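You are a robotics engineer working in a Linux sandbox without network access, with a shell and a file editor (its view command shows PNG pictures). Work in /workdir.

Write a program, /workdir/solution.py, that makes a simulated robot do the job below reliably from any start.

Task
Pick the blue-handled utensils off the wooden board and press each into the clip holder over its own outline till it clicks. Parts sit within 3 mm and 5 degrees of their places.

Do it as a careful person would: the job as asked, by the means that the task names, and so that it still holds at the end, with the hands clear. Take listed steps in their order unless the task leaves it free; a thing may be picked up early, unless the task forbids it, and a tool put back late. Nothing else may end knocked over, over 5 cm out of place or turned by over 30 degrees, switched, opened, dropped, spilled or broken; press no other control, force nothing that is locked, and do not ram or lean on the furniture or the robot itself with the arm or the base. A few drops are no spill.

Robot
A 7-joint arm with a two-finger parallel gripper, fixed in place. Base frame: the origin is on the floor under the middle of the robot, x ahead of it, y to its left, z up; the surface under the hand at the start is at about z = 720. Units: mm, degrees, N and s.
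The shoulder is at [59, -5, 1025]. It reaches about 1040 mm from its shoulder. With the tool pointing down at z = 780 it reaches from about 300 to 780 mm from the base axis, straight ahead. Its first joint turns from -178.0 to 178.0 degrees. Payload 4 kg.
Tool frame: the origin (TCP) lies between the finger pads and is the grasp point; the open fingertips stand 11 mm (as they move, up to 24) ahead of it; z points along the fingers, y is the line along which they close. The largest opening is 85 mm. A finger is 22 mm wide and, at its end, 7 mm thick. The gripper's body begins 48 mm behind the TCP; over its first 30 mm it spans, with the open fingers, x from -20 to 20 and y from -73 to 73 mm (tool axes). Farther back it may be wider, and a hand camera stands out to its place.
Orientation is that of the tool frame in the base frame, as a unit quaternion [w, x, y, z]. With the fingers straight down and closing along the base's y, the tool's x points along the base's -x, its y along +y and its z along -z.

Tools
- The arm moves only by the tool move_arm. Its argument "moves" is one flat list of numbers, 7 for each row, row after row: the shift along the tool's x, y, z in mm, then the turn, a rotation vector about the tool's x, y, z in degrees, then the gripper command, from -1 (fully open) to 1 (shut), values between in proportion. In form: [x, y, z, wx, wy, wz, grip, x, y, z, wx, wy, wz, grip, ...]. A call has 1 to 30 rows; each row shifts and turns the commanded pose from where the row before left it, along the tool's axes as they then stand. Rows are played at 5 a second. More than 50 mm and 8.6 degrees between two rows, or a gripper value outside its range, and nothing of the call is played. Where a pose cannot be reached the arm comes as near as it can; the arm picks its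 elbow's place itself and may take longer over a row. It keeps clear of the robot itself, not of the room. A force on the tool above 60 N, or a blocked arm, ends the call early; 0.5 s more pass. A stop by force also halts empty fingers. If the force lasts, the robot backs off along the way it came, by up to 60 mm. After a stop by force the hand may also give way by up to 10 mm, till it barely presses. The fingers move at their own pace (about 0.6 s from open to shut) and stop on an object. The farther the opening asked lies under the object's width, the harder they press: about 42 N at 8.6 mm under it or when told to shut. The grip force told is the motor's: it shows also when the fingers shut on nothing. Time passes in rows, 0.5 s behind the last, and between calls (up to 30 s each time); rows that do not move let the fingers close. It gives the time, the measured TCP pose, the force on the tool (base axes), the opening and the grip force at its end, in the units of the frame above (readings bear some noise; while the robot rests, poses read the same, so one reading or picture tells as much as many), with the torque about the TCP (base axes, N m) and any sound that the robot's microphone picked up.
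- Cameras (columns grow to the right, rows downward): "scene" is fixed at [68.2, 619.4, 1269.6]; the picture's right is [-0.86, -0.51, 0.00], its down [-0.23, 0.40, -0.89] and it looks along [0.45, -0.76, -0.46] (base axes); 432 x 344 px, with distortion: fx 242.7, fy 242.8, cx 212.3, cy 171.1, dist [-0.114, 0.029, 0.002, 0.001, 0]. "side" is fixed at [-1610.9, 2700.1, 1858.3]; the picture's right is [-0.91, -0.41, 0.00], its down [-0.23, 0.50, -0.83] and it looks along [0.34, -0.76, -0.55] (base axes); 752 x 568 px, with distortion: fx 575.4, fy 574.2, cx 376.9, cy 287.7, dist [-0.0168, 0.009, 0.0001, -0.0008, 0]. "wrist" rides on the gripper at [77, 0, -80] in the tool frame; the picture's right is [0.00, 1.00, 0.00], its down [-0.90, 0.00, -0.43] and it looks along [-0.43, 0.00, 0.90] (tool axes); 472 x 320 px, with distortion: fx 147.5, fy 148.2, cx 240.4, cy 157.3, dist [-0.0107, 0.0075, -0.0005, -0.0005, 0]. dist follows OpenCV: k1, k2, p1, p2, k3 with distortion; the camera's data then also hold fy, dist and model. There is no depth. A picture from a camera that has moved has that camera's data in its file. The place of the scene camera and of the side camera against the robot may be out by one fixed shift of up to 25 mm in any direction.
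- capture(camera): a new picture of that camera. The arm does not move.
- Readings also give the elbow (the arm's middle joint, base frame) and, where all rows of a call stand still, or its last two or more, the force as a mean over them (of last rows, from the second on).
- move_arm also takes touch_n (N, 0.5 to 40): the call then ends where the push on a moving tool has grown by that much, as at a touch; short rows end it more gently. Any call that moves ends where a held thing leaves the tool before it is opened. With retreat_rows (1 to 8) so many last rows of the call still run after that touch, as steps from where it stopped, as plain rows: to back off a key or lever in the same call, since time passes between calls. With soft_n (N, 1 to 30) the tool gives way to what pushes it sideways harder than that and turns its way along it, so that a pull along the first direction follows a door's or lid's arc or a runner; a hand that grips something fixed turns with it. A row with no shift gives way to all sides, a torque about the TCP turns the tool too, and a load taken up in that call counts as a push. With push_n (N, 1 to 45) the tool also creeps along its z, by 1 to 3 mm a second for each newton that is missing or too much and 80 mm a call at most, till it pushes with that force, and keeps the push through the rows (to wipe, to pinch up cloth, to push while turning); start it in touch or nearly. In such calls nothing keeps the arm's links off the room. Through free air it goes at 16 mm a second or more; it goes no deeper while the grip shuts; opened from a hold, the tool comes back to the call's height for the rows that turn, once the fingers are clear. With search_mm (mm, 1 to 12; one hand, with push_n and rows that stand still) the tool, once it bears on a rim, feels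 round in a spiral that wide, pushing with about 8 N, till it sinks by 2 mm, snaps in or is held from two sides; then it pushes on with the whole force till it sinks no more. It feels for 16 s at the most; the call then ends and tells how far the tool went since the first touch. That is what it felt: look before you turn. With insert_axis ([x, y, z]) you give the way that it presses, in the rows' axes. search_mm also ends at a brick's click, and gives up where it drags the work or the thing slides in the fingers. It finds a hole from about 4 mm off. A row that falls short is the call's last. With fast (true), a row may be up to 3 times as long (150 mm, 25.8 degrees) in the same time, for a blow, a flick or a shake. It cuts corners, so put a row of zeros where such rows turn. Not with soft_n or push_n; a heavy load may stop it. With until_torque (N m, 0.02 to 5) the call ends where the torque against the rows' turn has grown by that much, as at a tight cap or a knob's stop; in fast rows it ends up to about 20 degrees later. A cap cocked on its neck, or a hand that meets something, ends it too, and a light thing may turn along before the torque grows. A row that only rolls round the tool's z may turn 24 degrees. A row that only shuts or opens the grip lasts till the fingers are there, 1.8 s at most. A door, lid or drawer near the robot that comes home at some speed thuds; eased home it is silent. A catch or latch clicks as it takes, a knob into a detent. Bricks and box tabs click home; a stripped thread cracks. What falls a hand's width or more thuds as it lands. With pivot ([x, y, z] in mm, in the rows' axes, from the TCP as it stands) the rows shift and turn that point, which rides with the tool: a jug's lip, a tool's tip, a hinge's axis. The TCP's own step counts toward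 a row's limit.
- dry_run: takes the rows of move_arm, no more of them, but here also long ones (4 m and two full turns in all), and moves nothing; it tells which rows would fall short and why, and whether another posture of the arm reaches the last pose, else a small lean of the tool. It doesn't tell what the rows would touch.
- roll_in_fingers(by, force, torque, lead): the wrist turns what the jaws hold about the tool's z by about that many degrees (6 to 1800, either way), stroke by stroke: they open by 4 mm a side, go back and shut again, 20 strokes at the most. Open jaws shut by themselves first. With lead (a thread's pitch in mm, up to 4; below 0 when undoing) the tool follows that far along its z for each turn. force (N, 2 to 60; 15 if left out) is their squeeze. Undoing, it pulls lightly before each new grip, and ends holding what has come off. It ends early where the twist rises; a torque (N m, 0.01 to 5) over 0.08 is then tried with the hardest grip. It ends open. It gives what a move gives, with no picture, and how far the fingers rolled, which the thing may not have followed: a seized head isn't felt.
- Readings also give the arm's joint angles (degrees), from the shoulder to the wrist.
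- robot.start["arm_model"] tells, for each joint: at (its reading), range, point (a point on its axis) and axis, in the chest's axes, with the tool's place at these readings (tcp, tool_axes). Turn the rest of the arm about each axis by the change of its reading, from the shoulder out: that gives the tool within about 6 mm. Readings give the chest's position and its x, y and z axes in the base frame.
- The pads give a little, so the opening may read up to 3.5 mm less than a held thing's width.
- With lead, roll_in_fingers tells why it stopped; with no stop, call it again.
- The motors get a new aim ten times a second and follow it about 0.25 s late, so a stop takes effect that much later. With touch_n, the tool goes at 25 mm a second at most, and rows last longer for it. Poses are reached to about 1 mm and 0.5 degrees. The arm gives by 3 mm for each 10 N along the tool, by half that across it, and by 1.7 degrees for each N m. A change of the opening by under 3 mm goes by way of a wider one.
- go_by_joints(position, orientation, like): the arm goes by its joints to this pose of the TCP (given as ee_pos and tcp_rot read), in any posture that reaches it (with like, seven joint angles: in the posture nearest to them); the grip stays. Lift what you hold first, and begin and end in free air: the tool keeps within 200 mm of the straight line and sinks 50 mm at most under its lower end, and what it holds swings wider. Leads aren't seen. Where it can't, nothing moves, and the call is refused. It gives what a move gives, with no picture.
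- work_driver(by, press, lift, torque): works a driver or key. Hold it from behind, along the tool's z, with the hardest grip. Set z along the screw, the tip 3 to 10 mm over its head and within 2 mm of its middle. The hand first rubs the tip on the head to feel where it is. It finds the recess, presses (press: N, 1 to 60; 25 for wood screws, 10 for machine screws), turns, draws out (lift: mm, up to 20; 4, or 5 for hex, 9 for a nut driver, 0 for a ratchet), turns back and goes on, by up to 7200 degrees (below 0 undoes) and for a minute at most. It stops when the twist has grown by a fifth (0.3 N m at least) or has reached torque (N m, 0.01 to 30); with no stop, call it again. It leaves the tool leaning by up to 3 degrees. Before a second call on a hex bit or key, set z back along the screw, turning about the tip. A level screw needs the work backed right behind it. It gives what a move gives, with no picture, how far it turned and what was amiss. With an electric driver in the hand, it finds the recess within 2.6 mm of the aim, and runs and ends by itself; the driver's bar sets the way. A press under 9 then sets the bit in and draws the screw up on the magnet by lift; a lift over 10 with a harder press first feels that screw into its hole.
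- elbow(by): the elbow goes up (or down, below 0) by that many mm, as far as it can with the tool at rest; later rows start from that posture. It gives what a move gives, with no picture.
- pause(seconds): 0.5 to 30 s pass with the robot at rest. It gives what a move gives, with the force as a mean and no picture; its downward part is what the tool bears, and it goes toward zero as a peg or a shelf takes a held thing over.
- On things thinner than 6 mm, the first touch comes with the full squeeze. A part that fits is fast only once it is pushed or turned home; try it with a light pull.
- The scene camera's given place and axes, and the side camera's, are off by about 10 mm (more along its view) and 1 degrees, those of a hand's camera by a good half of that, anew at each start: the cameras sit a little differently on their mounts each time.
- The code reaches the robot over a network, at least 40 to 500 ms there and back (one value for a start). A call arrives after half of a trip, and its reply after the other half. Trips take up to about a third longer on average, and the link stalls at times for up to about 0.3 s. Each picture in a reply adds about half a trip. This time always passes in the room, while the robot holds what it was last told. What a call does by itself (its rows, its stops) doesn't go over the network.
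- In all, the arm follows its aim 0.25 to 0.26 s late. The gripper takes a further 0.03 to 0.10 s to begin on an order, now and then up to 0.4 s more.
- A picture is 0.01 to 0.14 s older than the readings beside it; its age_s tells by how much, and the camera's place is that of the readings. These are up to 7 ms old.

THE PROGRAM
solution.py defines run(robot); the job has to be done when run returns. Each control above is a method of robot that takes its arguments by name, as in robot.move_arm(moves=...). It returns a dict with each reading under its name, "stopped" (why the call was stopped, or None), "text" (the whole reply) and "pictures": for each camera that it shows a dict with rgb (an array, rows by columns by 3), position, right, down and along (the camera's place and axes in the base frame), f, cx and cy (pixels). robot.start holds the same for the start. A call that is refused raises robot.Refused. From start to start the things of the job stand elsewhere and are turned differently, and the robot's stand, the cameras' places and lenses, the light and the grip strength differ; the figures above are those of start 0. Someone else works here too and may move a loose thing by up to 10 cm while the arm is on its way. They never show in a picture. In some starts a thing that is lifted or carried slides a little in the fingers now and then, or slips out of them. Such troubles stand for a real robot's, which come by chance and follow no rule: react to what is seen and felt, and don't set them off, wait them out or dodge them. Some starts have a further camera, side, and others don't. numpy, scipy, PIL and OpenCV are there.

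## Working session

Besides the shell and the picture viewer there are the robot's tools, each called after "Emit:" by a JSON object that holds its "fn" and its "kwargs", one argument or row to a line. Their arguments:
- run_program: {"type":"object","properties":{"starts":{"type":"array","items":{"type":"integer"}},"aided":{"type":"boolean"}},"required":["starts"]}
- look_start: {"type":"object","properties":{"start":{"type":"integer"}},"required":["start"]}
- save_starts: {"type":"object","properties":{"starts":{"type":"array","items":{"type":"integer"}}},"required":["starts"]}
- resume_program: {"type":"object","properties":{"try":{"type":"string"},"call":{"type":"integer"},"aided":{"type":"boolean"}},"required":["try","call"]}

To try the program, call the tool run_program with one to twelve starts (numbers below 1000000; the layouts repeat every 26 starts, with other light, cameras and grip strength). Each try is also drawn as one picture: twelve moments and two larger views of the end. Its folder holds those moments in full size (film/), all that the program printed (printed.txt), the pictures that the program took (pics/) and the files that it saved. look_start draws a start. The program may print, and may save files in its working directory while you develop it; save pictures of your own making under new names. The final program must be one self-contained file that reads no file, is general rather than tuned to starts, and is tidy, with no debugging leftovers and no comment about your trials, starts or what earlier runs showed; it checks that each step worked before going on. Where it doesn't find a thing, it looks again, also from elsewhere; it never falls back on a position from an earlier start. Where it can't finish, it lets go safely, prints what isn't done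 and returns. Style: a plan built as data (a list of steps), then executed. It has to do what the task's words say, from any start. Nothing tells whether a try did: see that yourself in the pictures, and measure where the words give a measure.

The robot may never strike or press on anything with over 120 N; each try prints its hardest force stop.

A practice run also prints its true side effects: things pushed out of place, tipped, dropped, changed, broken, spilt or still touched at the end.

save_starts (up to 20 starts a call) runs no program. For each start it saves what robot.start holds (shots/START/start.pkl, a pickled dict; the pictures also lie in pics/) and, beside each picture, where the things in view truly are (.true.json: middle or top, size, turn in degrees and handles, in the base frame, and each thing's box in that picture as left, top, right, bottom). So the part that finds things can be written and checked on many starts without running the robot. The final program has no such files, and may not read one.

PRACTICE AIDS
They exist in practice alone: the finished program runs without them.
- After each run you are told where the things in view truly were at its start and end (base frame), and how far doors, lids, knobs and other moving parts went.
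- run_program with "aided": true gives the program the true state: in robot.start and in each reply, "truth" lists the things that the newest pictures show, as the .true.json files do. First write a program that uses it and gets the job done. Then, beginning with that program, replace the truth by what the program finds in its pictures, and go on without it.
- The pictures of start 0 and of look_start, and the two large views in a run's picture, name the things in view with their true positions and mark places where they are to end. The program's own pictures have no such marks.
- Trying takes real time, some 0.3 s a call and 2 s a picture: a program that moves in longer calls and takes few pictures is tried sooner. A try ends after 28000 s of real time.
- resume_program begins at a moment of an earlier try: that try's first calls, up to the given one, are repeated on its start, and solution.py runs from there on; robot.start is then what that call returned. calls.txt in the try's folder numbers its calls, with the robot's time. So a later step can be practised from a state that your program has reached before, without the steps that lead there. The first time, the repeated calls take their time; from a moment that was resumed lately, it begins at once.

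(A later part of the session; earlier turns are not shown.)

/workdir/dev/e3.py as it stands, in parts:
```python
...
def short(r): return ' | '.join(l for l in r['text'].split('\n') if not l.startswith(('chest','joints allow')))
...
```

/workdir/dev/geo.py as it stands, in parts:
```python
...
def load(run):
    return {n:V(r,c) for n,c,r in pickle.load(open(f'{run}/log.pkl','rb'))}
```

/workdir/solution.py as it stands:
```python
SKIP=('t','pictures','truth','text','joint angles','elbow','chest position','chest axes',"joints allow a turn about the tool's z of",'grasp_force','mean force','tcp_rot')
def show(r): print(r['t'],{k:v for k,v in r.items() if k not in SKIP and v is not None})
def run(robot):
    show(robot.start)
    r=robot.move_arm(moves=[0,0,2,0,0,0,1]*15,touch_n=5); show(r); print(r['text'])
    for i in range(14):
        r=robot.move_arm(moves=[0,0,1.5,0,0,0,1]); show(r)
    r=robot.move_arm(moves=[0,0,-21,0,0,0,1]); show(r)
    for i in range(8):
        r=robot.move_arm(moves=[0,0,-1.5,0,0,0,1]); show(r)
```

```bash
cd /workdir; mkdir -p src; cat > src/a_head.py <<'EOF'
"""Pick up the blue-handled utensils and click each into the clip over its own outline.

Lengths are in mm, angles in degrees, forces in N. A pose is a 4 x 4 matrix.
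Utensil frame: origin in the middle of the handle, x toward the head, z up.
Holder frame: origin in the middle of the plate's top face, x toward the outlines' heads, z up.
"""
from dataclasses import dataclass, field
from itertools import product

import cv2
import numpy as np
from scipy.ndimage import gaussian_filter, map_coordinates
from scipy.optimize import least_squares, linear_sum_assignment
from scipy.spatial.transform import Rotation

EOF
cat > src/c_geom.py <<'EOF'

# ---------------------------------------------------------------- geometry

def shift(x=0.0, y=0.0, z=0.0):
    pose = np.eye(4)
    pose[:3, 3] = x, y, z
    return pose


def turn(x=0.0, y=0.0, z=0.0):
    """The pose that turns by this rotation vector."""
    pose = np.eye(4)
    pose[:3, :3] = Rotation.from_rotvec([x, y, z], degrees=True).as_matrix()
    return pose


def nudge(six):
    return shift(*six[:3]) @ turn(*six[3:])


def inverse(pose):
    return np.linalg.inv(pose)


def place(pose, points):
    return np.asarray(points, float) @ pose[:3, :3].T + pose[:3, 3]


def difference(start, end):
    """Shift and rotation vector from one pose to another, along the first one's axes."""
    step = inverse(start) @ end
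    return np.r_[step[:3, 3], Rotation.from_matrix(step[:3, :3]).as_rotvec(degrees=True)]


def moved_to(pose, point):
    pose = pose.copy()
    pose[:3, 3] = point
    return pose


def raised(pose, height):
    """The same pose, lifted to this height if it is lower."""
    return shift(z=max(0.0, height - pose[2, 3])) @ pose


def bearing(vector):
    return np.degrees(np.arctan2(vector[1], vector[0]))


def heading(pose):
    return bearing(pose[:3, 0])


def levelled(pose):
    return shift(*pose[:3, 3]) @ turn(z=heading(pose))


def wrap(angle):
    return (angle + 180) % 360 - 180


def unit(vectors):
    return vectors / (np.linalg.norm(vectors, axis=-1, keepdims=True) + 1e-9)


def grid(xs, ys, z=0.0):
    x, y = np.meshgrid(xs, ys, indexing="ij")
    return np.stack([x, y, np.full(x.shape, float(z))], -1)


FINGERS_DOWN = turn(x=180)


class Trouble(Exception):
    """A step did not work."""

EOF
cat > src/d_arm.py <<'EOF'

# ---------------------------------------------------------------- the arm

class Chain:
    """The arm's kinematics, from the model that the robot gives."""

    def __init__(self, start):
        model = start["arm_model"]
        chest, axes = np.array(start["chest position"]), np.array(start["chest axes"])
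        self.zero = np.array(model["at"])
        self.limits = np.array(model["range"])
        self.points = np.array(model["point"]) @ axes + chest
        self.axes = unit(np.array(model["axis"]) @ axes)
        self.tool = shift(*(np.array(model["tcp"]) @ axes + chest))
        self.tool[:3, :3] = Rotation.from_matrix((np.array(model["tool_axes"]) @ axes).T).as_matrix()

    def forward(self, joints):
        """The tool's pose and its Jacobian."""
        turns = Rotation.from_rotvec(self.axes * (joints - self.zero)[:, None], degrees=True).as_matrix()
        pose, points, axes = np.eye(4), [], []
        for point, axis, rotation in zip(self.points, self.axes, turns):
            points.append(place(pose, point))
            axes.append(pose[:3, :3] @ axis)
            link = shift(*(point - rotation @ point))
            link[:3, :3] = rotation
            pose = pose @ link
        pose = pose @ self.tool
        return pose, np.vstack([np.cross(axes, pose[:3, 3] - points).T, 300 * np.transpose(axes)])

    def posture(self, pose):
        """Joint angles that reach the pose with the elbow upright and slightly bent, or None."""
        azimuth = bearing(pose[:3, 3])
        joints = np.array([azimuth, 45, 0, 80, 0, 55, wrap(heading(pose) - azimuth)])
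        free = [0, 1, 3, 4, 5, 6]
        for _ in range(30):
            now, jacobian = self.forward(joints)
            error = np.r_[pose[:3, 3] - now[:3, 3],
                          300 * Rotation.from_matrix(pose[:3, :3] @ now[:3, :3].T).as_rotvec()]
            if np.linalg.norm(error) < 0.5:
                inside = (joints > self.limits[:, 0] + 6) & (joints < self.limits[:, 1] - 6)
                return joints if inside[[0, 1, 3, 5]].all() and joints[3] > 25 else None
            jacobian = jacobian[:, free]
            step = np.linalg.solve(jacobian.T @ jacobian + 100 * np.eye(6), jacobian.T @ error)
            joints[free] += np.degrees(step * min(1, 0.5 / np.abs(step).max()))
        return None


class Arm:
    """Moves the tool to poses in the base frame and keeps track of the commanded pose."""

    def __init__(self, robot):
        self.robot = robot
        self.chain = Chain(robot.start)
        self.reply = robot.start
        self.aim = self.pose
        self.opening = FULL_OPENING
        self.heard = ""

    @property
    def pose(self):
        w, x, y, z = self.reply["tcp_rot"]
        pose = shift(*self.reply["ee_pos"])
        pose[:3, :3] = Rotation.from_quat([x, y, z, w]).as_matrix()
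        return pose

    @property
    def joints(self):
        return np.array(self.reply["joint angles"])

    @property
    def width(self):
        return self.reply["gripper_width"]

    @property
    def force(self):
        return np.array(self.reply.get("mean force", self.reply["contact_force"]))

    def reaches(self, pose):
        return self.chain.posture(pose) is not None

    def note(self, reply):
        self.reply = reply
        self.heard += " " + str(reply.get("heard", ""))
        return not reply["stopped"] and "out of reach" not in reply["text"]

    def play(self, rows, **options):
        """Play rows of six numbers; False where they were cut short."""
        grip = 1 - 2 * self.opening / FULL_OPENING
        for first in range(0, len(rows), 30):
            moves = [float(value) for row in rows[first:first + 30] for value in (*row, grip)]
            if not self.note(self.robot.move_arm(moves=moves, **options)):
                self.aim = self.pose
                return False
        return True

    def try_move(self, *poses, step=45.0, rest=1, **options):
        """Go through the poses in straight lines; False where the arm stopped on the way."""
        rows = []
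        for pose in poses:
            change = difference(self.aim, pose)
            count = int(max(np.linalg.norm(change[:3]) / step, np.linalg.norm(change[3:]) / 8)) + 1
            start = self.aim
            for index in range(1, count + 1):
                following = start @ nudge(change * index / count)
                rows.append(difference(self.aim, following))
                self.aim = following
        return self.play(rows + [np.zeros(6)] * rest, **options)

    def move(self, *poses, **options):
        if not self.try_move(*poses, **options):
            raise Trouble(f"the arm stopped on its way ({self.reply['stopped'] or 'out of reach'})")

    def grip(self, opening):
        self.opening = opening
        self.play([np.zeros(6)])

    def swing_to(self, pose):
        """Go by the joints, into the posture with the elbow upright."""
        joints = self.chain.posture(pose)
        if joints is None:
            raise Trouble("a pose is out of reach")
        x, y, z, w = Rotation.from_matrix(pose[:3, :3]).as_quat().tolist()
        self.note(self.robot.go_by_joints(position=pose[:3, 3].tolist(), orientation=[w, x, y, z],
                                          like=joints.tolist()))
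        self.aim = self.pose

    def turn_needed(self, pose):
        """The turn about the vertical to this pose, the way round that the last joint allows."""
        wound = self.joints[6] + wrap(heading(self.aim) - bearing(self.aim[:3, 3]) - self.joints[6])
        shortest = wrap(heading(pose) - heading(self.aim))
        arrival = wound + shortest - wrap(bearing(pose[:3, 3]) - bearing(self.aim[:3, 3]))
        return shortest - 360 * np.sign(arrival) if abs(arrival) > 192 else shortest

EOF
cat > dev/collect.py <<'EOF'
import pickle
FULL_OPENING=85.0
def run(robot):
    a=Arm(robot); log=[('start',dict(robot.start))]
    T={t['name']:t for t in robot.start['truth']}
    def snap(n):
        r=robot.capture(camera='wrist'); log.append((n,{**a.reply,**r}))
        for t in r.get('truth',[]): T[t['name']]=t
    def turn_to(pose):
        d=a.turn_needed(pose); n=int(abs(d)/60)+1
        s=a.aim; return [moved_to(turn(z=d*i/n)@s, s[:3,3]+(pose[:3,3]-s[:3,3])*i/n) for i in range(1,n)]+[pose]
    try:
        m=T['blue-handled meat mallet']
        if 'utensil clip holder' not in T:
            a.swing_to(shift(550,0,1000)@FINGERS_DOWN); snap('x'); a.move(a.aim)
            for t in a.reply.get('truth',[]): T[t['name']]=t
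        h=T['utensil clip holder']; H=shift(h['centre'][0],h['centre'][1],740)@turn(z=h['yaw']+90)
        a.swing_to(H@shift(-30,0,200)@FINGERS_DOWN); a.move(a.aim); snap('c0')
        for i,p in enumerate([shift(-40,-20,130)@turn(z=60)@turn(y=15),shift(-30,40,120)@turn(x=-28),shift(-30,-40,120)@turn(x=25),shift(-40,20,130)@turn(z=-60)@turn(y=15),shift(0,0,110)]):
            a.move(H@p@FINGERS_DOWN); snap(f'c{i+1}')
        for i,v in enumerate((-220,180,400)):
            p=H@shift(0,v,190)@FINGERS_DOWN
            while not a.reaches(p): p=shift(*(-10*unit(p[:3,3]*[1,1,0])))@p
            a.move(p); snap(f's{i}')
        for n,t in list(T.items()):
            if not n.startswith('blue'): continue
            U=shift(t['centre'][0],t['centre'][1],741)@turn(z=t['yaw']+90)@shift(52-t['size'][1]/2)
            for j,side in enumerate((-45,45)):
                p=U@shift(25,side,125)@FINGERS_DOWN
                l=inverse(H)@p; l[1,3]=max(l[1,3],-270+ (j if l[1,0]>0 else 1-j)*0); p=H@l
                if j==1 and np.linalg.norm(p[:3,3]-a.aim[:3,3])<50: p=shift(*(H[:3,1]*80))@a.aim
                while not a.reaches(p): p=shift(*(-10*unit(p[:3,3]*[1,1,0])))@p
                if abs(a.turn_needed(p))>25:
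                    def mid(q):
                        l=inverse(H)@q; l[:3,3]=np.clip(l[:3,3],[-150,-150,120],[0,300,200]); return H@l
                    a.move(mid(a.aim)); a.move(*turn_to(mid(p)))
                a.move(p); snap(f"u_{n.split()[-1]}_{j}")
                print(n,np.round(a.joints),np.round(difference(a.aim,a.pose),1))
    finally:
        for n,r in log:
            if n=='start': r['pictures']={k:dict(v) for k,v in r['pictures'].items() if k!='side'}
        pickle.dump((log,T),open('log.pkl','wb'))
EOF
cat src/a_head.py src/c_geom.py src/d_arm.py dev/collect.py > solution.py
```

```text
(no output)
```

Emit:
{"fn": "run_program", "kwargs": {
  "starts": [0,4,13],
  "aided": true
}}

```text
start 0: the program ran to its end; ended at 72 s after 45 calls; force stops 0; side effects: none; picture: runs/008_start0/film.png
truly, at the start (base frame, mm): blue-handled portion scoop middle [615.0, 328.0, 741.0], turned -87.0 degrees; blue-handled basting brush middle [620.0, 404.0, 740.0], turned 88.0 degrees; blue-handled whisk middle [846.0, 154.0, 741.0], turned -93.0 degrees; blue-handled lemon reamer middle [609.0, -338.0, 749.0], turned -87.0 degrees; blue-handled meat mallet middle [625.0, -263.0, 744.0], turned 92.0 degrees; utensil clip holder middle [625.0, -55.0, 750.0], turned -90.0 degrees; long wooden board middle [660.0, 35.0, 726.0], turned -90.0 degrees
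truly, at the end (base frame, mm): blue-handled portion scoop middle [615.0, 328.0, 741.0], turned -87.0 degrees; blue-handled basting brush middle [620.0, 404.0, 740.0], turned 88.0 degrees; blue-handled whisk middle [846.0, 154.0, 741.0], turned -93.0 degrees; blue-handled lemon reamer middle [609.0, -338.0, 749.0], turned -87.0 degrees; blue-handled meat mallet middle [625.0, -263.0, 744.0], turned 92.0 degrees; soup spoon middle [795.0, -260.0, 738.0], turned 84.0 degrees; utensil clip holder middle [625.0, -55.0, 750.0], turned -90.0 degrees; dessert fork middle [802.0, -10.0, 742.0], turned 93.0 degrees; long wooden board middle [660.0, 35.0, 726.0], turned -90.0 degrees
blue-handled portion scoop [ 26.  49.  -2.  64.   2.  67. -26.] [ 0.2  1.1 -0.  -0.1 -0.3  0.1]
blue-handled portion scoop [ 34.  55.  -2.  51.   1.  74. -32.] [-0.3  3.  -1.  -0.2 -0.3  0. ]
blue-handled basting brush [ 30.  70. -39.  27.  36.  89. 131.] [ 0.1 -2.6  2.8  0.   0.1  0.2]
blue-handled basting brush [ 22.  67. -39.  34.  36.  86. 135.] [-0.5 -2.   3.3 -0.1  0.1  0.2]
blue-handled whisk [  8.  65.  -0.  31.   0.  85. -11.] [-0.9  2.9  0.8  0.2 -0.1 -0.1]
blue-handled whisk [ 14.  66.  -0.  28.   0.  86. -18.] [ 0.3  4.5  1.4  0.1 -0.1 -0.1]
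blue-handled lemon reamer [-33.  52.  -4.  58.   4.  70.  32.] [-1.9  2.1 -2.2  0.2 -0.1  0.3]
blue-handled lemon reamer [-27.  47.  -4.  69.   3.  64.  25.] [-1.8  1.7 -0.9  0.2 -0.1  0.3]
blue-handled meat mallet [  -5.   56.   39.   58.  -32.   76. -140.] [-0.4 -2.8 -0.5  0.1  0.2 -0.2]
blue-handled meat mallet [ -16.   62.   38.   44.  -33.   82. -137.] [ 0.5 -1.9  0.3  0.1  0.2 -0.2]

start 4: the program ran to its end; ended at 68 s after 48 calls; force stops 0; side effects: none; picture: runs/008_start4/film.png
truly, at the start (base frame, mm): blue-handled portion scoop middle [615.0, 428.0, 741.0], turned -87.0 degrees; blue-handled basting brush middle [620.0, 504.0, 740.0], turned 88.0 degrees; blue-handled whisk middle [631.0, 352.0, 747.0], turned 93.0 degrees; blue-handled lemon reamer middle [658.0, -313.0, 737.0], turned -89.0 degrees; blue-handled meat mallet middle [625.0, -163.0, 744.0], turned 92.0 degrees; small end plug middle [533.0, 609.0, 735.0], turned 0.0 degrees; rinse nozzle middle [579.0, 609.0, 735.0], turned 0.0 degrees
truly, at the end (base frame, mm): blue-handled portion scoop middle [615.0, 428.0, 741.0], turned -87.0 degrees; blue-handled basting brush middle [620.0, 504.0, 740.0], turned 88.0 degrees; blue-handled whisk middle [631.0, 352.0, 747.0], turned 93.0 degrees; blue-handled lemon reamer middle [658.0, -313.0, 737.0], turned -89.0 degrees; blue-handled meat mallet middle [625.0, -163.0, 744.0], turned 92.0 degrees; soup spoon middle [795.0, -160.0, 738.0], turned 84.0 degrees; utensil clip holder middle [625.0, 45.0, 750.0], turned -90.0 degrees; dessert fork middle [802.0, 90.0, 742.0], turned 93.0 degrees; long wooden board middle [660.0, 135.0, 726.0], turned -90.0 degrees
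blue-handled portion scoop [ 35.  57.  -2.  48.   2.  74. -33.] [1.5 3.2 2.9 0.1 0.3 0.3]
blue-handled portion scoop [ 41.  66.  -1.  28.   1.  86. -39.] [ 1.6  1.6  1.2 -0.   0.3  0.1]
blue-handled basting brush [ 36.  69. -38.  29.  35.  88. 125.] [ 0.6  2.7  0.4 -0.2 -0.2  0.1]
blue-handled basting brush [ 30.  68. -38.  31.  35.  87. 130.] [ 0.  -0.5  0.3 -0.3 -0.1  0.1]
blue-handled whisk [ 26.  68. -38.  29.  35.  88. 139.] [-0.2  0.5 -0.5 -0.2 -0.2  0.3]
blue-handled whisk [ 17.  66. -39.  36.  35.  85. 144.] [-0.7 -2.5 -0.1 -0.2 -0.3  0.4]
blue-handled lemon reamer [-22.  52.  -1.  59.   0.  69.  22.] [ 0.2  1.9  1.8  0.2  0.2 -0.1]
blue-handled lemon reamer [-15.  49.  -0.  65.   0.  65.  15.] [ 3.   2.   4.1  0.2  0.3 -0.3]
blue-handled meat mallet [   8.   53.   43.   67.  -35.   72. -145.] [-0.3  0.7  0.2  0.  -0.3 -0.1]
blue-handled meat mallet [  -3.   56.   42.   59.  -35.   76. -139.] [-0.7 -0.9  2.2 -0.1 -0.3 -0.1]

start 13: the program ran to its end; ended at 63 s after 46 calls; force stops 0; side effects: none; picture: runs/008_start13/film.png
truly, at the start (base frame, mm): blue-handled portion scoop middle [627.0, -147.0, 735.0], turned 3.0 degrees; blue-handled basting brush middle [598.0, -467.0, 740.0], turned 51.0 degrees; blue-handled whisk middle [624.0, -338.0, 747.0], turned 48.0 degrees; blue-handled lemon reamer middle [141.0, -755.0, 741.0], turned 61.0 degrees; blue-handled meat mallet middle [256.0, -699.0, 744.0], turned 47.0 degrees; utensil clip holder middle [403.0, -552.0, 750.0], turned -135.0 degrees; long wooden board middle [491.0, -513.0, 726.0], turned -135.0 degrees
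truly, at the end (base frame, mm): blue-handled portion scoop middle [627.0, -147.0, 735.0], turned 3.0 degrees; blue-handled basting brush middle [598.0, -467.0, 740.0], turned 51.0 degrees; blue-handled whisk middle [624.0, -338.0, 747.0], turned 48.0 degrees; blue-handled lemon reamer middle [141.0, -755.0, 741.0], turned 61.0 degrees; blue-handled meat mallet middle [256.0, -699.0, 744.0], turned 47.0 degrees; utensil clip holder middle [403.0, -552.0, 750.0], turned -135.0 degrees; soup spoon middle [378.0, -817.0, 738.0], turned 39.0 degrees; long wooden board middle [491.0, -513.0, 726.0], turned -135.0 degrees; dessert fork middle [560.0, -645.0, 742.0], turned 48.0 degrees
blue-handled portion scoop [-26.  56. -28.  54.  24.  74.  96.] [ 0.2  1.6 -0.8 -0.1  0.2  0.2]
blue-handled portion scoop [-34.  46. -29.  78.  23.  62.  94.] [-1.3  0.3 -0.6 -0.2  0.2  0.2]
blue-handled basting brush [-44.  70. -38.  25.  35.  90. 170.] [-1.1 -0.1  0.4 -0.3  0.1  0. ]
blue-handled basting brush [-53.  68. -38.  30.  35.  87. 176.] [ 0.1 -0.6  1.3 -0.4  0.   0. ]
blue-handled whisk [-36.  68. -36.  30.  33.  87. 156.] [ 0.1 -0.4  0.5 -0.2 -0.2  0.2]
blue-handled whisk [-44.  67. -38.  33.  34.  86. 162.] [-0.2 -0.9  0.2 -0.3 -0.1  0.2]
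blue-handled lemon reamer [ -73.   67.   34.   29.  -32.   88. -120.] [-0.4 -1.6  1.9 -0.1  0.   0.1]
blue-handled lemon reamer [ -72.   67.   34.   30.  -31.   88. -121.] [-0.2 -0.9  1.4  0.  -0.   0.1]
blue-handled meat mallet [ -63.   68.   36.   28.  -33.   90. -144.] [-0.7 -0.4  0.3 -0.2  0.1 -0.1]
blue-handled meat mallet [ -69.   66.   36.   31.  -32.   88. -137.] [-0.2 -0.4  2.1 -0.3  0.1  0.1]
```

```bash
cd /workdir; sed -i '/print(n,np.round(a.joints)/d' dev/collect.py; cat src/a_head.py src/c_geom.py src/d_arm.py dev/collect.py > solution.py; cat > dev/showlog.py <<'EOF'
import sys,pickle,cv2,numpy as np
log,T=pickle.load(open(sys.argv[1]+'/log.pkl','rb'))
ims=[]
for n,r in log[1:]:
    im=r['pictures']['wrist']['rgb'][...,::-1].copy(); cv2.putText(im,n,(3,14),0,.5,(0,255,255)); ims.append(cv2.resize(im,None,fx=.8,fy=.8,interpolation=cv2.INTER_AREA))
while len(ims)%4: ims.append(ims[0]*0)
cv2.imwrite('tmp/a.png',np.vstack([np.hstack(ims[i:i+4]) for i in range(0,len(ims),4)]))
for n,r in log[1:]:
    from scipy.spatial.transform import Rotation as R
    q=r['tcp_rot'];M=R.from_quat(q[1:]+q[:1]).as_matrix()
    print(n,np.round(M.T@(r['pictures']['wrist']['position']-np.array(r['ee_pos'])),1),end='; ')
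EOF
python3 dev/showlog.py runs/008_start4
```

```text
x [ 76.8  -0.7 -79.6]; c0 [ 76.8  -0.5 -79.4]; c1 [ 77.1  -0.5 -79.6]; c2 [ 76.8  -0.7 -79.9]; c3 [ 76.8  -0.4 -79.3]; c4 [ 76.8  -0.1 -79.6]; c5 [ 76.8  -0.4 -79.5]; s0 [ 77.1  -0.3 -79.5]; s1 [ 76.8  -0.3 -79.5]; s2 [ 77.   -0.3 -79.2]; u_scoop_0 [ 77.1  -0.5 -79.4]; u_scoop_1 [ 77.   -0.4 -79.3]; u_brush_0 [ 76.8   0.5 -79.7]; u_brush_1 [ 77.2   0.7 -79.4]; u_whisk_0 [ 77.    0.4 -79.3]; u_whisk_1 [ 77.2   0.5 -79.5]; u_reamer_0 [ 76.8  -0.7 -79.7]; u_reamer_1 [ 77.3  -0.  -79.8]; u_mallet_0 [ 77.2   0.4 -79.5]; u_mallet_1 [ 76.7   0.4 -79.8]; 
```

View /workdir/tmp/a.png

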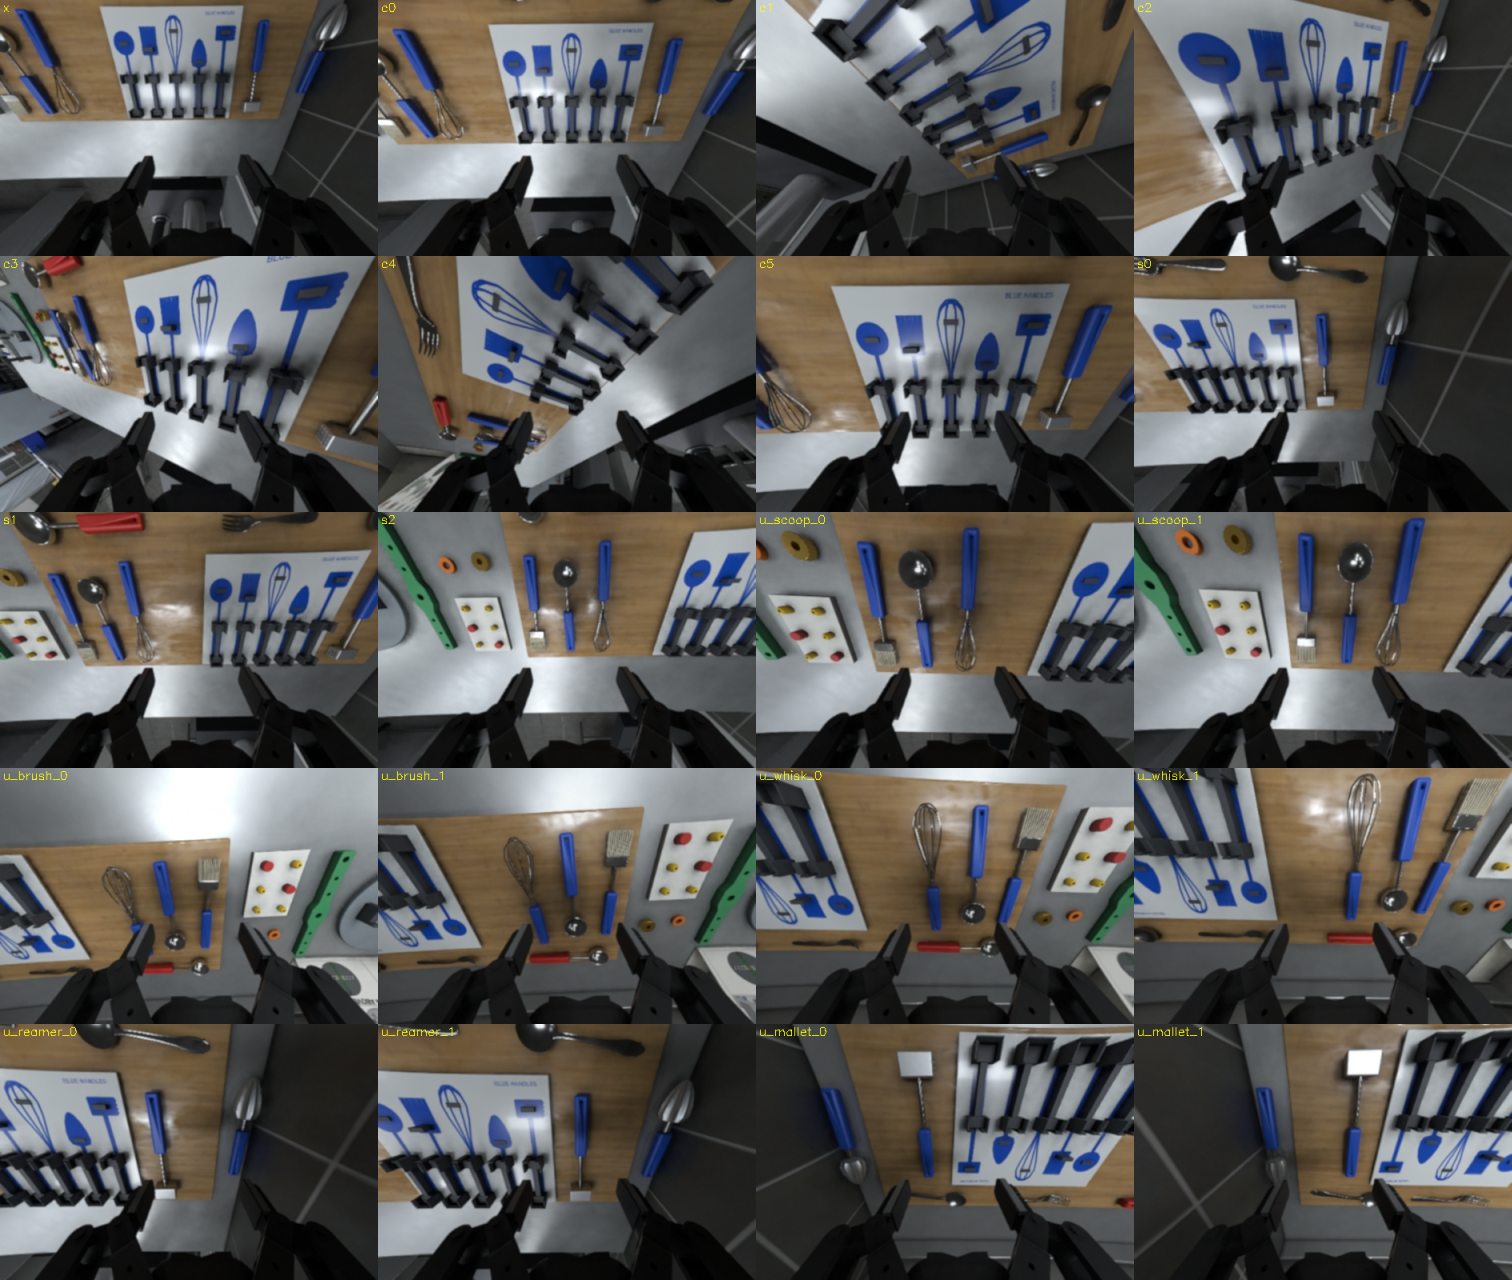

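Emit:
{"fn": "run_program", "kwargs": {
  "starts": [1,3,5,7,8,9,10,14,15],
  "aided": true
}}

```text
start 1: the program ran to its end; ended at 80 s after 45 calls; force stops 0; side effects: none; picture: runs/009_start1/film.png
truly, at the start (base frame, mm): blue-handled portion scoop middle [525.0, 8.0, 735.0], turned 78.0 degrees; blue-handled basting brush middle [620.0, 254.0, 740.0], turned 88.0 degrees; blue-handled whisk middle [631.0, 102.0, 747.0], turned 93.0 degrees; blue-handled lemon reamer middle [609.0, -488.0, 749.0], turned -87.0 degrees; blue-handled meat mallet middle [625.0, -413.0, 744.0], turned 92.0 degrees; utensil clip holder middle [625.0, -205.0, 750.0], turned -90.0 degrees; long wooden board middle [660.0, -115.0, 726.0], turned -90.0 degrees
truly, at the end (base frame, mm): blue-handled portion scoop middle [525.0, 8.0, 735.0], turned 78.0 degrees; blue-handled basting brush middle [620.0, 254.0, 740.0], turned 88.0 degrees; blue-handled whisk middle [631.0, 102.0, 747.0], turned 93.0 degrees; blue-handled lemon reamer middle [609.0, -488.0, 749.0], turned -87.0 degrees; blue-handled meat mallet middle [625.0, -413.0, 744.0], turned 92.0 degrees; soup spoon middle [795.0, -410.0, 738.0], turned 84.0 degrees; utensil clip holder middle [625.0, -205.0, 750.0], turned -90.0 degrees; long wooden board middle [660.0, -115.0, 726.0], turned -90.0 degrees; dessert fork middle [802.0, -160.0, 742.0], turned 93.0 degrees

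start 3: the program ran to its end; ended at 67 s after 50 calls; force stops 0; side effects: none; picture: runs/009_start3/film.png
truly, at the start (base frame, mm): blue-handled portion scoop middle [615.0, 378.0, 741.0], turned -87.0 degrees; blue-handled basting brush middle [620.0, 454.0, 740.0], turned 88.0 degrees; blue-handled whisk middle [520.0, 263.0, 742.0], turned 92.0 degrees; blue-handled lemon reamer middle [609.0, -288.0, 749.0], turned -87.0 degrees; blue-handled meat mallet middle [541.0, -211.0, 740.0], turned 81.0 degrees
truly, at the end (base frame, mm): blue-handled portion scoop middle [615.0, 378.0, 741.0], turned -87.0 degrees; blue-handled basting brush middle [620.0, 454.0, 740.0], turned 88.0 degrees; blue-handled whisk middle [520.0, 263.0, 742.0], turned 92.0 degrees; blue-handled lemon reamer middle [609.0, -288.0, 749.0], turned -87.0 degrees; blue-handled meat mallet middle [541.0, -211.0, 740.0], turned 81.0 degrees; soup spoon middle [795.0, -210.0, 738.0], turned 84.0 degrees; utensil clip holder middle [625.0, -5.0, 750.0], turned -90.0 degrees; long wooden board middle [660.0, 85.0, 726.0], turned -90.0 degrees; dessert fork middle [802.0, 40.0, 742.0], turned 93.0 degrees

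start 5: the program ran to its end; ended at 81 s after 48 calls; force stops 0; side effects: none; picture: runs/009_start5/film.png
truly, at the start (base frame, mm): blue-handled portion scoop middle [565.0, 178.0, 741.0], turned -87.0 degrees; blue-handled basting brush middle [570.0, 254.0, 740.0], turned 88.0 degrees; blue-handled whisk middle [470.0, 29.0, 742.0], turned 97.0 degrees; blue-handled lemon reamer middle [559.0, -488.0, 749.0], turned -87.0 degrees; blue-handled meat mallet middle [575.0, -413.0, 744.0], turned 92.0 degrees; small end plug middle [483.0, 359.0, 735.0], turned 0.0 degrees; rinse nozzle middle [529.0, 359.0, 735.0], turned 0.0 degrees; rinse nozzle middle [483.0, 411.0, 735.0], turned 0.0 degrees; rinse nozzle middle [575.0, 359.0, 735.0], turned 0.0 degrees; rinse nozzle block middle [529.0, 385.0, 726.0], turned -90.0 degrees; small end plug middle [529.0, 411.0, 735.0], turned 0.0 degrees; rinse nozzle middle [575.0, 411.0, 735.0], turned 0.0 degrees; brass thumb nut middle [665.0, 350.0, 729.0], turned 0.0 degrees; red-handled portion scoop middle [745.0, 160.0, 741.0], turned 4.0 degrees
truly, at the end (base frame, mm): blue-handled portion scoop middle [565.0, 178.0, 741.0], turned -87.0 degrees; blue-handled basting brush middle [570.0, 254.0, 740.0], turned 88.0 degrees; blue-handled whisk middle [470.0, 29.0, 742.0], turned 97.0 degrees; blue-handled lemon reamer middle [559.0, -488.0, 749.0], turned -87.0 degrees; blue-handled meat mallet middle [575.0, -413.0, 744.0], turned 92.0 degrees; soup spoon middle [745.0, -410.0, 738.0], turned 84.0 degrees; utensil clip holder middle [575.0, -205.0, 750.0], turned -90.0 degrees; dessert fork middle [752.0, -160.0, 742.0], turned 93.0 degrees; long wooden board middle [610.0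, -115.0, 726.0], turned -90.0 degrees

start 7: the program ran to its end; ended at 70 s after 48 calls; force stops 0; side effects: none; picture: runs/009_start7/film.png
truly, at the start (base frame, mm): blue-handled portion scoop middle [615.0, 228.0, 741.0], turned -87.0 degrees; blue-handled basting brush middle [644.0, 295.0, 740.0], turned -88.0 degrees; blue-handled whisk middle [356.0, -16.0, 735.0], turned 81.0 degrees; blue-handled lemon reamer middle [609.0, -438.0, 749.0], turned -87.0 degrees; blue-handled meat mallet middle [625.0, -363.0, 744.0], turned 92.0 degrees; small end plug middle [533.0, 409.0, 735.0], turned 0.0 degrees; rinse nozzle middle [579.0, 409.0, 735.0], turned 0.0 degrees; rinse nozzle middle [533.0, 461.0, 735.0], turned 0.0 degrees; rinse nozzle block middle [579.0, 435.0, 726.0], turned -90.0 degrees; small end plug middle [579.0, 461.0, 735.0], turned 0.0 degrees; brass thumb nut middle [715.0, 400.0, 729.0], turned 0.0 degrees; thrust ring middle [710.0, 475.0, 724.0], turned 0.0 degrees; red-handled portion scoop middle [795.0, 210.0, 741.0], turned 4.0 degrees; rinse arm middle [650.0, 552.0, 727.0], turned 2.0 degrees
truly, at the end (base frame, mm): blue-handled portion scoop middle [615.0, 228.0, 741.0], turned -87.0 degrees; blue-handled basting brush middle [644.0, 295.0, 740.0], turned -88.0 degrees; blue-handled whisk middle [356.0, -16.0, 735.0], turned 81.0 degrees; blue-handled lemon reamer middle [609.0, -438.0, 749.0], turned -87.0 degrees; blue-handled meat mallet middle [625.0, -363.0, 744.0], turned 92.0 degrees; soup spoon middle [795.0, -360.0, 738.0], turned 84.0 degrees; utensil clip holder middle [625.0, -155.0, 750.0], turned -90.0 degrees; long wooden board middle [660.0, -65.0, 726.0], turned -90.0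 degrees; dessert fork middle [802.0, -110.0, 742.0], turned 93.0 degrees

start 8: the program ran to its end; ended at 63 s after 44 calls; force stops 0; side effects: none; picture: runs/009_start8/film.png
truly, at the start (base frame, mm): blue-handled portion scoop middle [615.0, 328.0, 741.0], turned -87.0 degrees; blue-handled basting brush middle [620.0, 404.0, 740.0], turned 88.0 degrees; blue-handled whisk middle [631.0, 252.0, 747.0], turned 93.0 degrees; blue-handled lemon reamer middle [586.0, -390.0, 741.0], turned 105.0 degrees; blue-handled meat mallet middle [625.0, -263.0, 744.0], turned 92.0 degrees; utensil clip holder middle [625.0, -55.0, 750.0], turned -90.0 degrees; long wooden board middle [660.0, 35.0, 726.0], turned -90.0 degrees
truly, at the end (base frame, mm): blue-handled portion scoop middle [615.0, 328.0, 741.0], turned -87.0 degrees; blue-handled basting brush middle [620.0, 404.0, 740.0], turned 88.0 degrees; blue-handled whisk middle [631.0, 252.0, 747.0], turned 93.0 degrees; blue-handled lemon reamer middle [586.0, -390.0, 741.0], turned 105.0 degrees; blue-handled meat mallet middle [625.0, -263.0, 744.0], turned 92.0 degrees; soup spoon middle [795.0, -260.0, 738.0], turned 84.0 degrees; utensil clip holder middle [625.0, -55.0, 750.0], turned -90.0 degrees; dessert fork middle [802.0, -10.0, 742.0], turned 93.0 degrees; long wooden board middle [660.0, 35.0, 726.0], turned -90.0 degrees

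start 9: the program ran to its end; ended at 69 s after 45 calls; force stops 0; side effects: none; picture: runs/009_start9/film.png
truly, at the start (base frame, mm): blue-handled portion scoop middle [565.0, 278.0, 741.0], turned -87.0 degrees; blue-handled basting brush middle [495.0, 378.0, 740.0], turned 81.0 degrees; blue-handled whisk middle [581.0, 202.0, 747.0], turned 93.0 degrees; blue-handled lemon reamer middle [559.0, -388.0, 749.0], turned -87.0 degrees; blue-handled meat mallet middle [575.0, -313.0, 744.0], turned 92.0 degrees; utensil clip holder middle [575.0, -105.0, 750.0], turned -90.0 degrees; soup spoon middle [745.0, -310.0, 738.0], turned 84.0 degrees; long wooden board middle [610.0, -15.0, 726.0], turned -90.0 degrees
truly, at the end (base frame, mm): blue-handled portion scoop middle [565.0, 278.0, 741.0], turned -87.0 degrees; blue-handled basting brush middle [495.0, 378.0, 740.0], turned 81.0 degrees; blue-handled whisk middle [581.0, 202.0, 747.0], turned 93.0 degrees; blue-handled lemon reamer middle [559.0, -388.0, 749.0], turned -87.0 degrees; blue-handled meat mallet middle [575.0, -313.0, 744.0], turned 92.0 degrees; soup spoon middle [745.0, -310.0, 738.0], turned 84.0 degrees; utensil clip holder middle [575.0, -105.0, 750.0], turned -90.0 degrees; dessert fork middle [752.0, -60.0, 742.0], turned 93.0 degrees; long wooden board middle [610.0, -15.0, 726.0], turned -90.0 degrees

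start 10: the program ran to its end; ended at 78 s after 45 calls; force stops 0; side effects: none; picture: runs/009_start10/film.png
truly, at the start (base frame, mm): blue-handled portion scoop middle [665.0, 378.0, 741.0], turned -87.0 degrees; blue-handled basting brush middle [670.0, 454.0, 740.0], turned 88.0 degrees; blue-handled whisk middle [532.0, 220.0, 741.0], turned 103.0 degrees; blue-handled lemon reamer middle [659.0, -288.0, 749.0], turned -87.0 degrees; blue-handled meat mallet middle [675.0, -213.0, 744.0], turned 92.0 degrees; utensil clip holder middle [675.0, -5.0, 750.0], turned -90.0 degrees; long wooden board middle [710.0, 85.0, 726.0], turned -90.0 degrees
truly, at the end (base frame, mm): blue-handled portion scoop middle [665.0, 378.0, 741.0], turned -87.0 degrees; blue-handled basting brush middle [670.0, 454.0, 740.0], turned 88.0 degrees; blue-handled whisk middle [532.0, 220.0, 741.0], turned 103.0 degrees; blue-handled lemon reamer middle [659.0, -288.0, 749.0], turned -87.0 degrees; blue-handled meat mallet middle [675.0, -213.0, 744.0], turned 92.0 degrees; soup spoon middle [845.0, -210.0, 738.0], turned 84.0 degrees; utensil clip holder middle [675.0, -5.0, 750.0], turned -90.0 degrees; dessert fork middle [852.0, 40.0, 742.0], turned 93.0 degrees; long wooden board middle [710.0, 85.0, 726.0], turned -90.0 degrees

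start 14: the program ran to its end; ended at 67 s after 45 calls; force stops 0; side effects: none; picture: runs/009_start14/film.png
truly, at the start (base frame, mm): blue-handled portion scoop middle [665.0, 328.0, 741.0], turned -87.0 degrees; blue-handled basting brush middle [580.0, 401.0, 740.0], turned -93.0 degrees; blue-handled whisk middle [681.0, 252.0, 747.0], turned 93.0 degrees; blue-handled lemon reamer middle [659.0, -338.0, 749.0], turned -87.0 degrees; blue-handled meat mallet middle [675.0, -263.0, 744.0], turned 92.0 degrees; utensil clip holder middle [675.0, -55.0, 750.0], turned -90.0 degrees; long wooden board middle [710.0, 35.0, 726.0], turned -90.0 degrees
truly, at the end (base frame, mm): blue-handled portion scoop middle [665.0, 328.0, 741.0], turned -87.0 degrees; blue-handled basting brush middle [580.0, 401.0, 740.0], turned -93.0 degrees; blue-handled whisk middle [681.0, 252.0, 747.0], turned 93.0 degrees; blue-handled lemon reamer middle [659.0, -338.0, 749.0], turned -87.0 degrees; blue-handled meat mallet middle [675.0, -263.0, 744.0], turned 92.0 degrees; soup spoon middle [845.0, -260.0, 738.0], turned 84.0 degrees; utensil clip holder middle [675.0, -55.0, 750.0], turned -90.0 degrees; long wooden board middle [710.0, 35.0, 726.0], turned -90.0 degrees; dessert fork middle [852.0, -10.0, 742.0], turned 93.0 degrees

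start 15: the program ran to its end; ended at 87 s after 45 calls; force stops 0; side effects: none; picture: runs/009_start15/film.png
truly, at the start (base frame, mm): blue-handled portion scoop middle [665.0, 278.0, 741.0], turned -87.0 degrees; blue-handled basting brush middle [655.0, 360.0, 740.0], turned 91.0 degrees; blue-handled whisk middle [681.0, 202.0, 747.0], turned 93.0 degrees; blue-handled lemon reamer middle [645.0, -444.0, 737.0], turned -91.0 degrees; blue-handled meat mallet middle [675.0, -313.0, 744.0], turned 92.0 degrees; utensil clip holder middle [675.0, -105.0, 750.0], turned -90.0 degrees
truly, at the end (base frame, mm): blue-handled portion scoop middle [665.0, 278.0, 741.0], turned -87.0 degrees; blue-handled basting brush middle [655.0, 360.0, 740.0], turned 91.0 degrees; blue-handled whisk middle [681.0, 202.0, 747.0], turned 93.0 degrees; blue-handled lemon reamer middle [645.0, -444.0, 737.0], turned -91.0 degrees; blue-handled meat mallet middle [675.0, -313.0, 744.0], turned 92.0 degrees; soup spoon middle [845.0, -310.0, 738.0], turned 84.0 degrees; utensil clip holder middle [675.0, -105.0, 750.0], turned -90.0 degrees; long wooden board middle [710.0, -15.0, 726.0], turned -90.0 degrees; dessert fork middle [852.0, -60.0, 742.0], turned 93.0 degrees
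```

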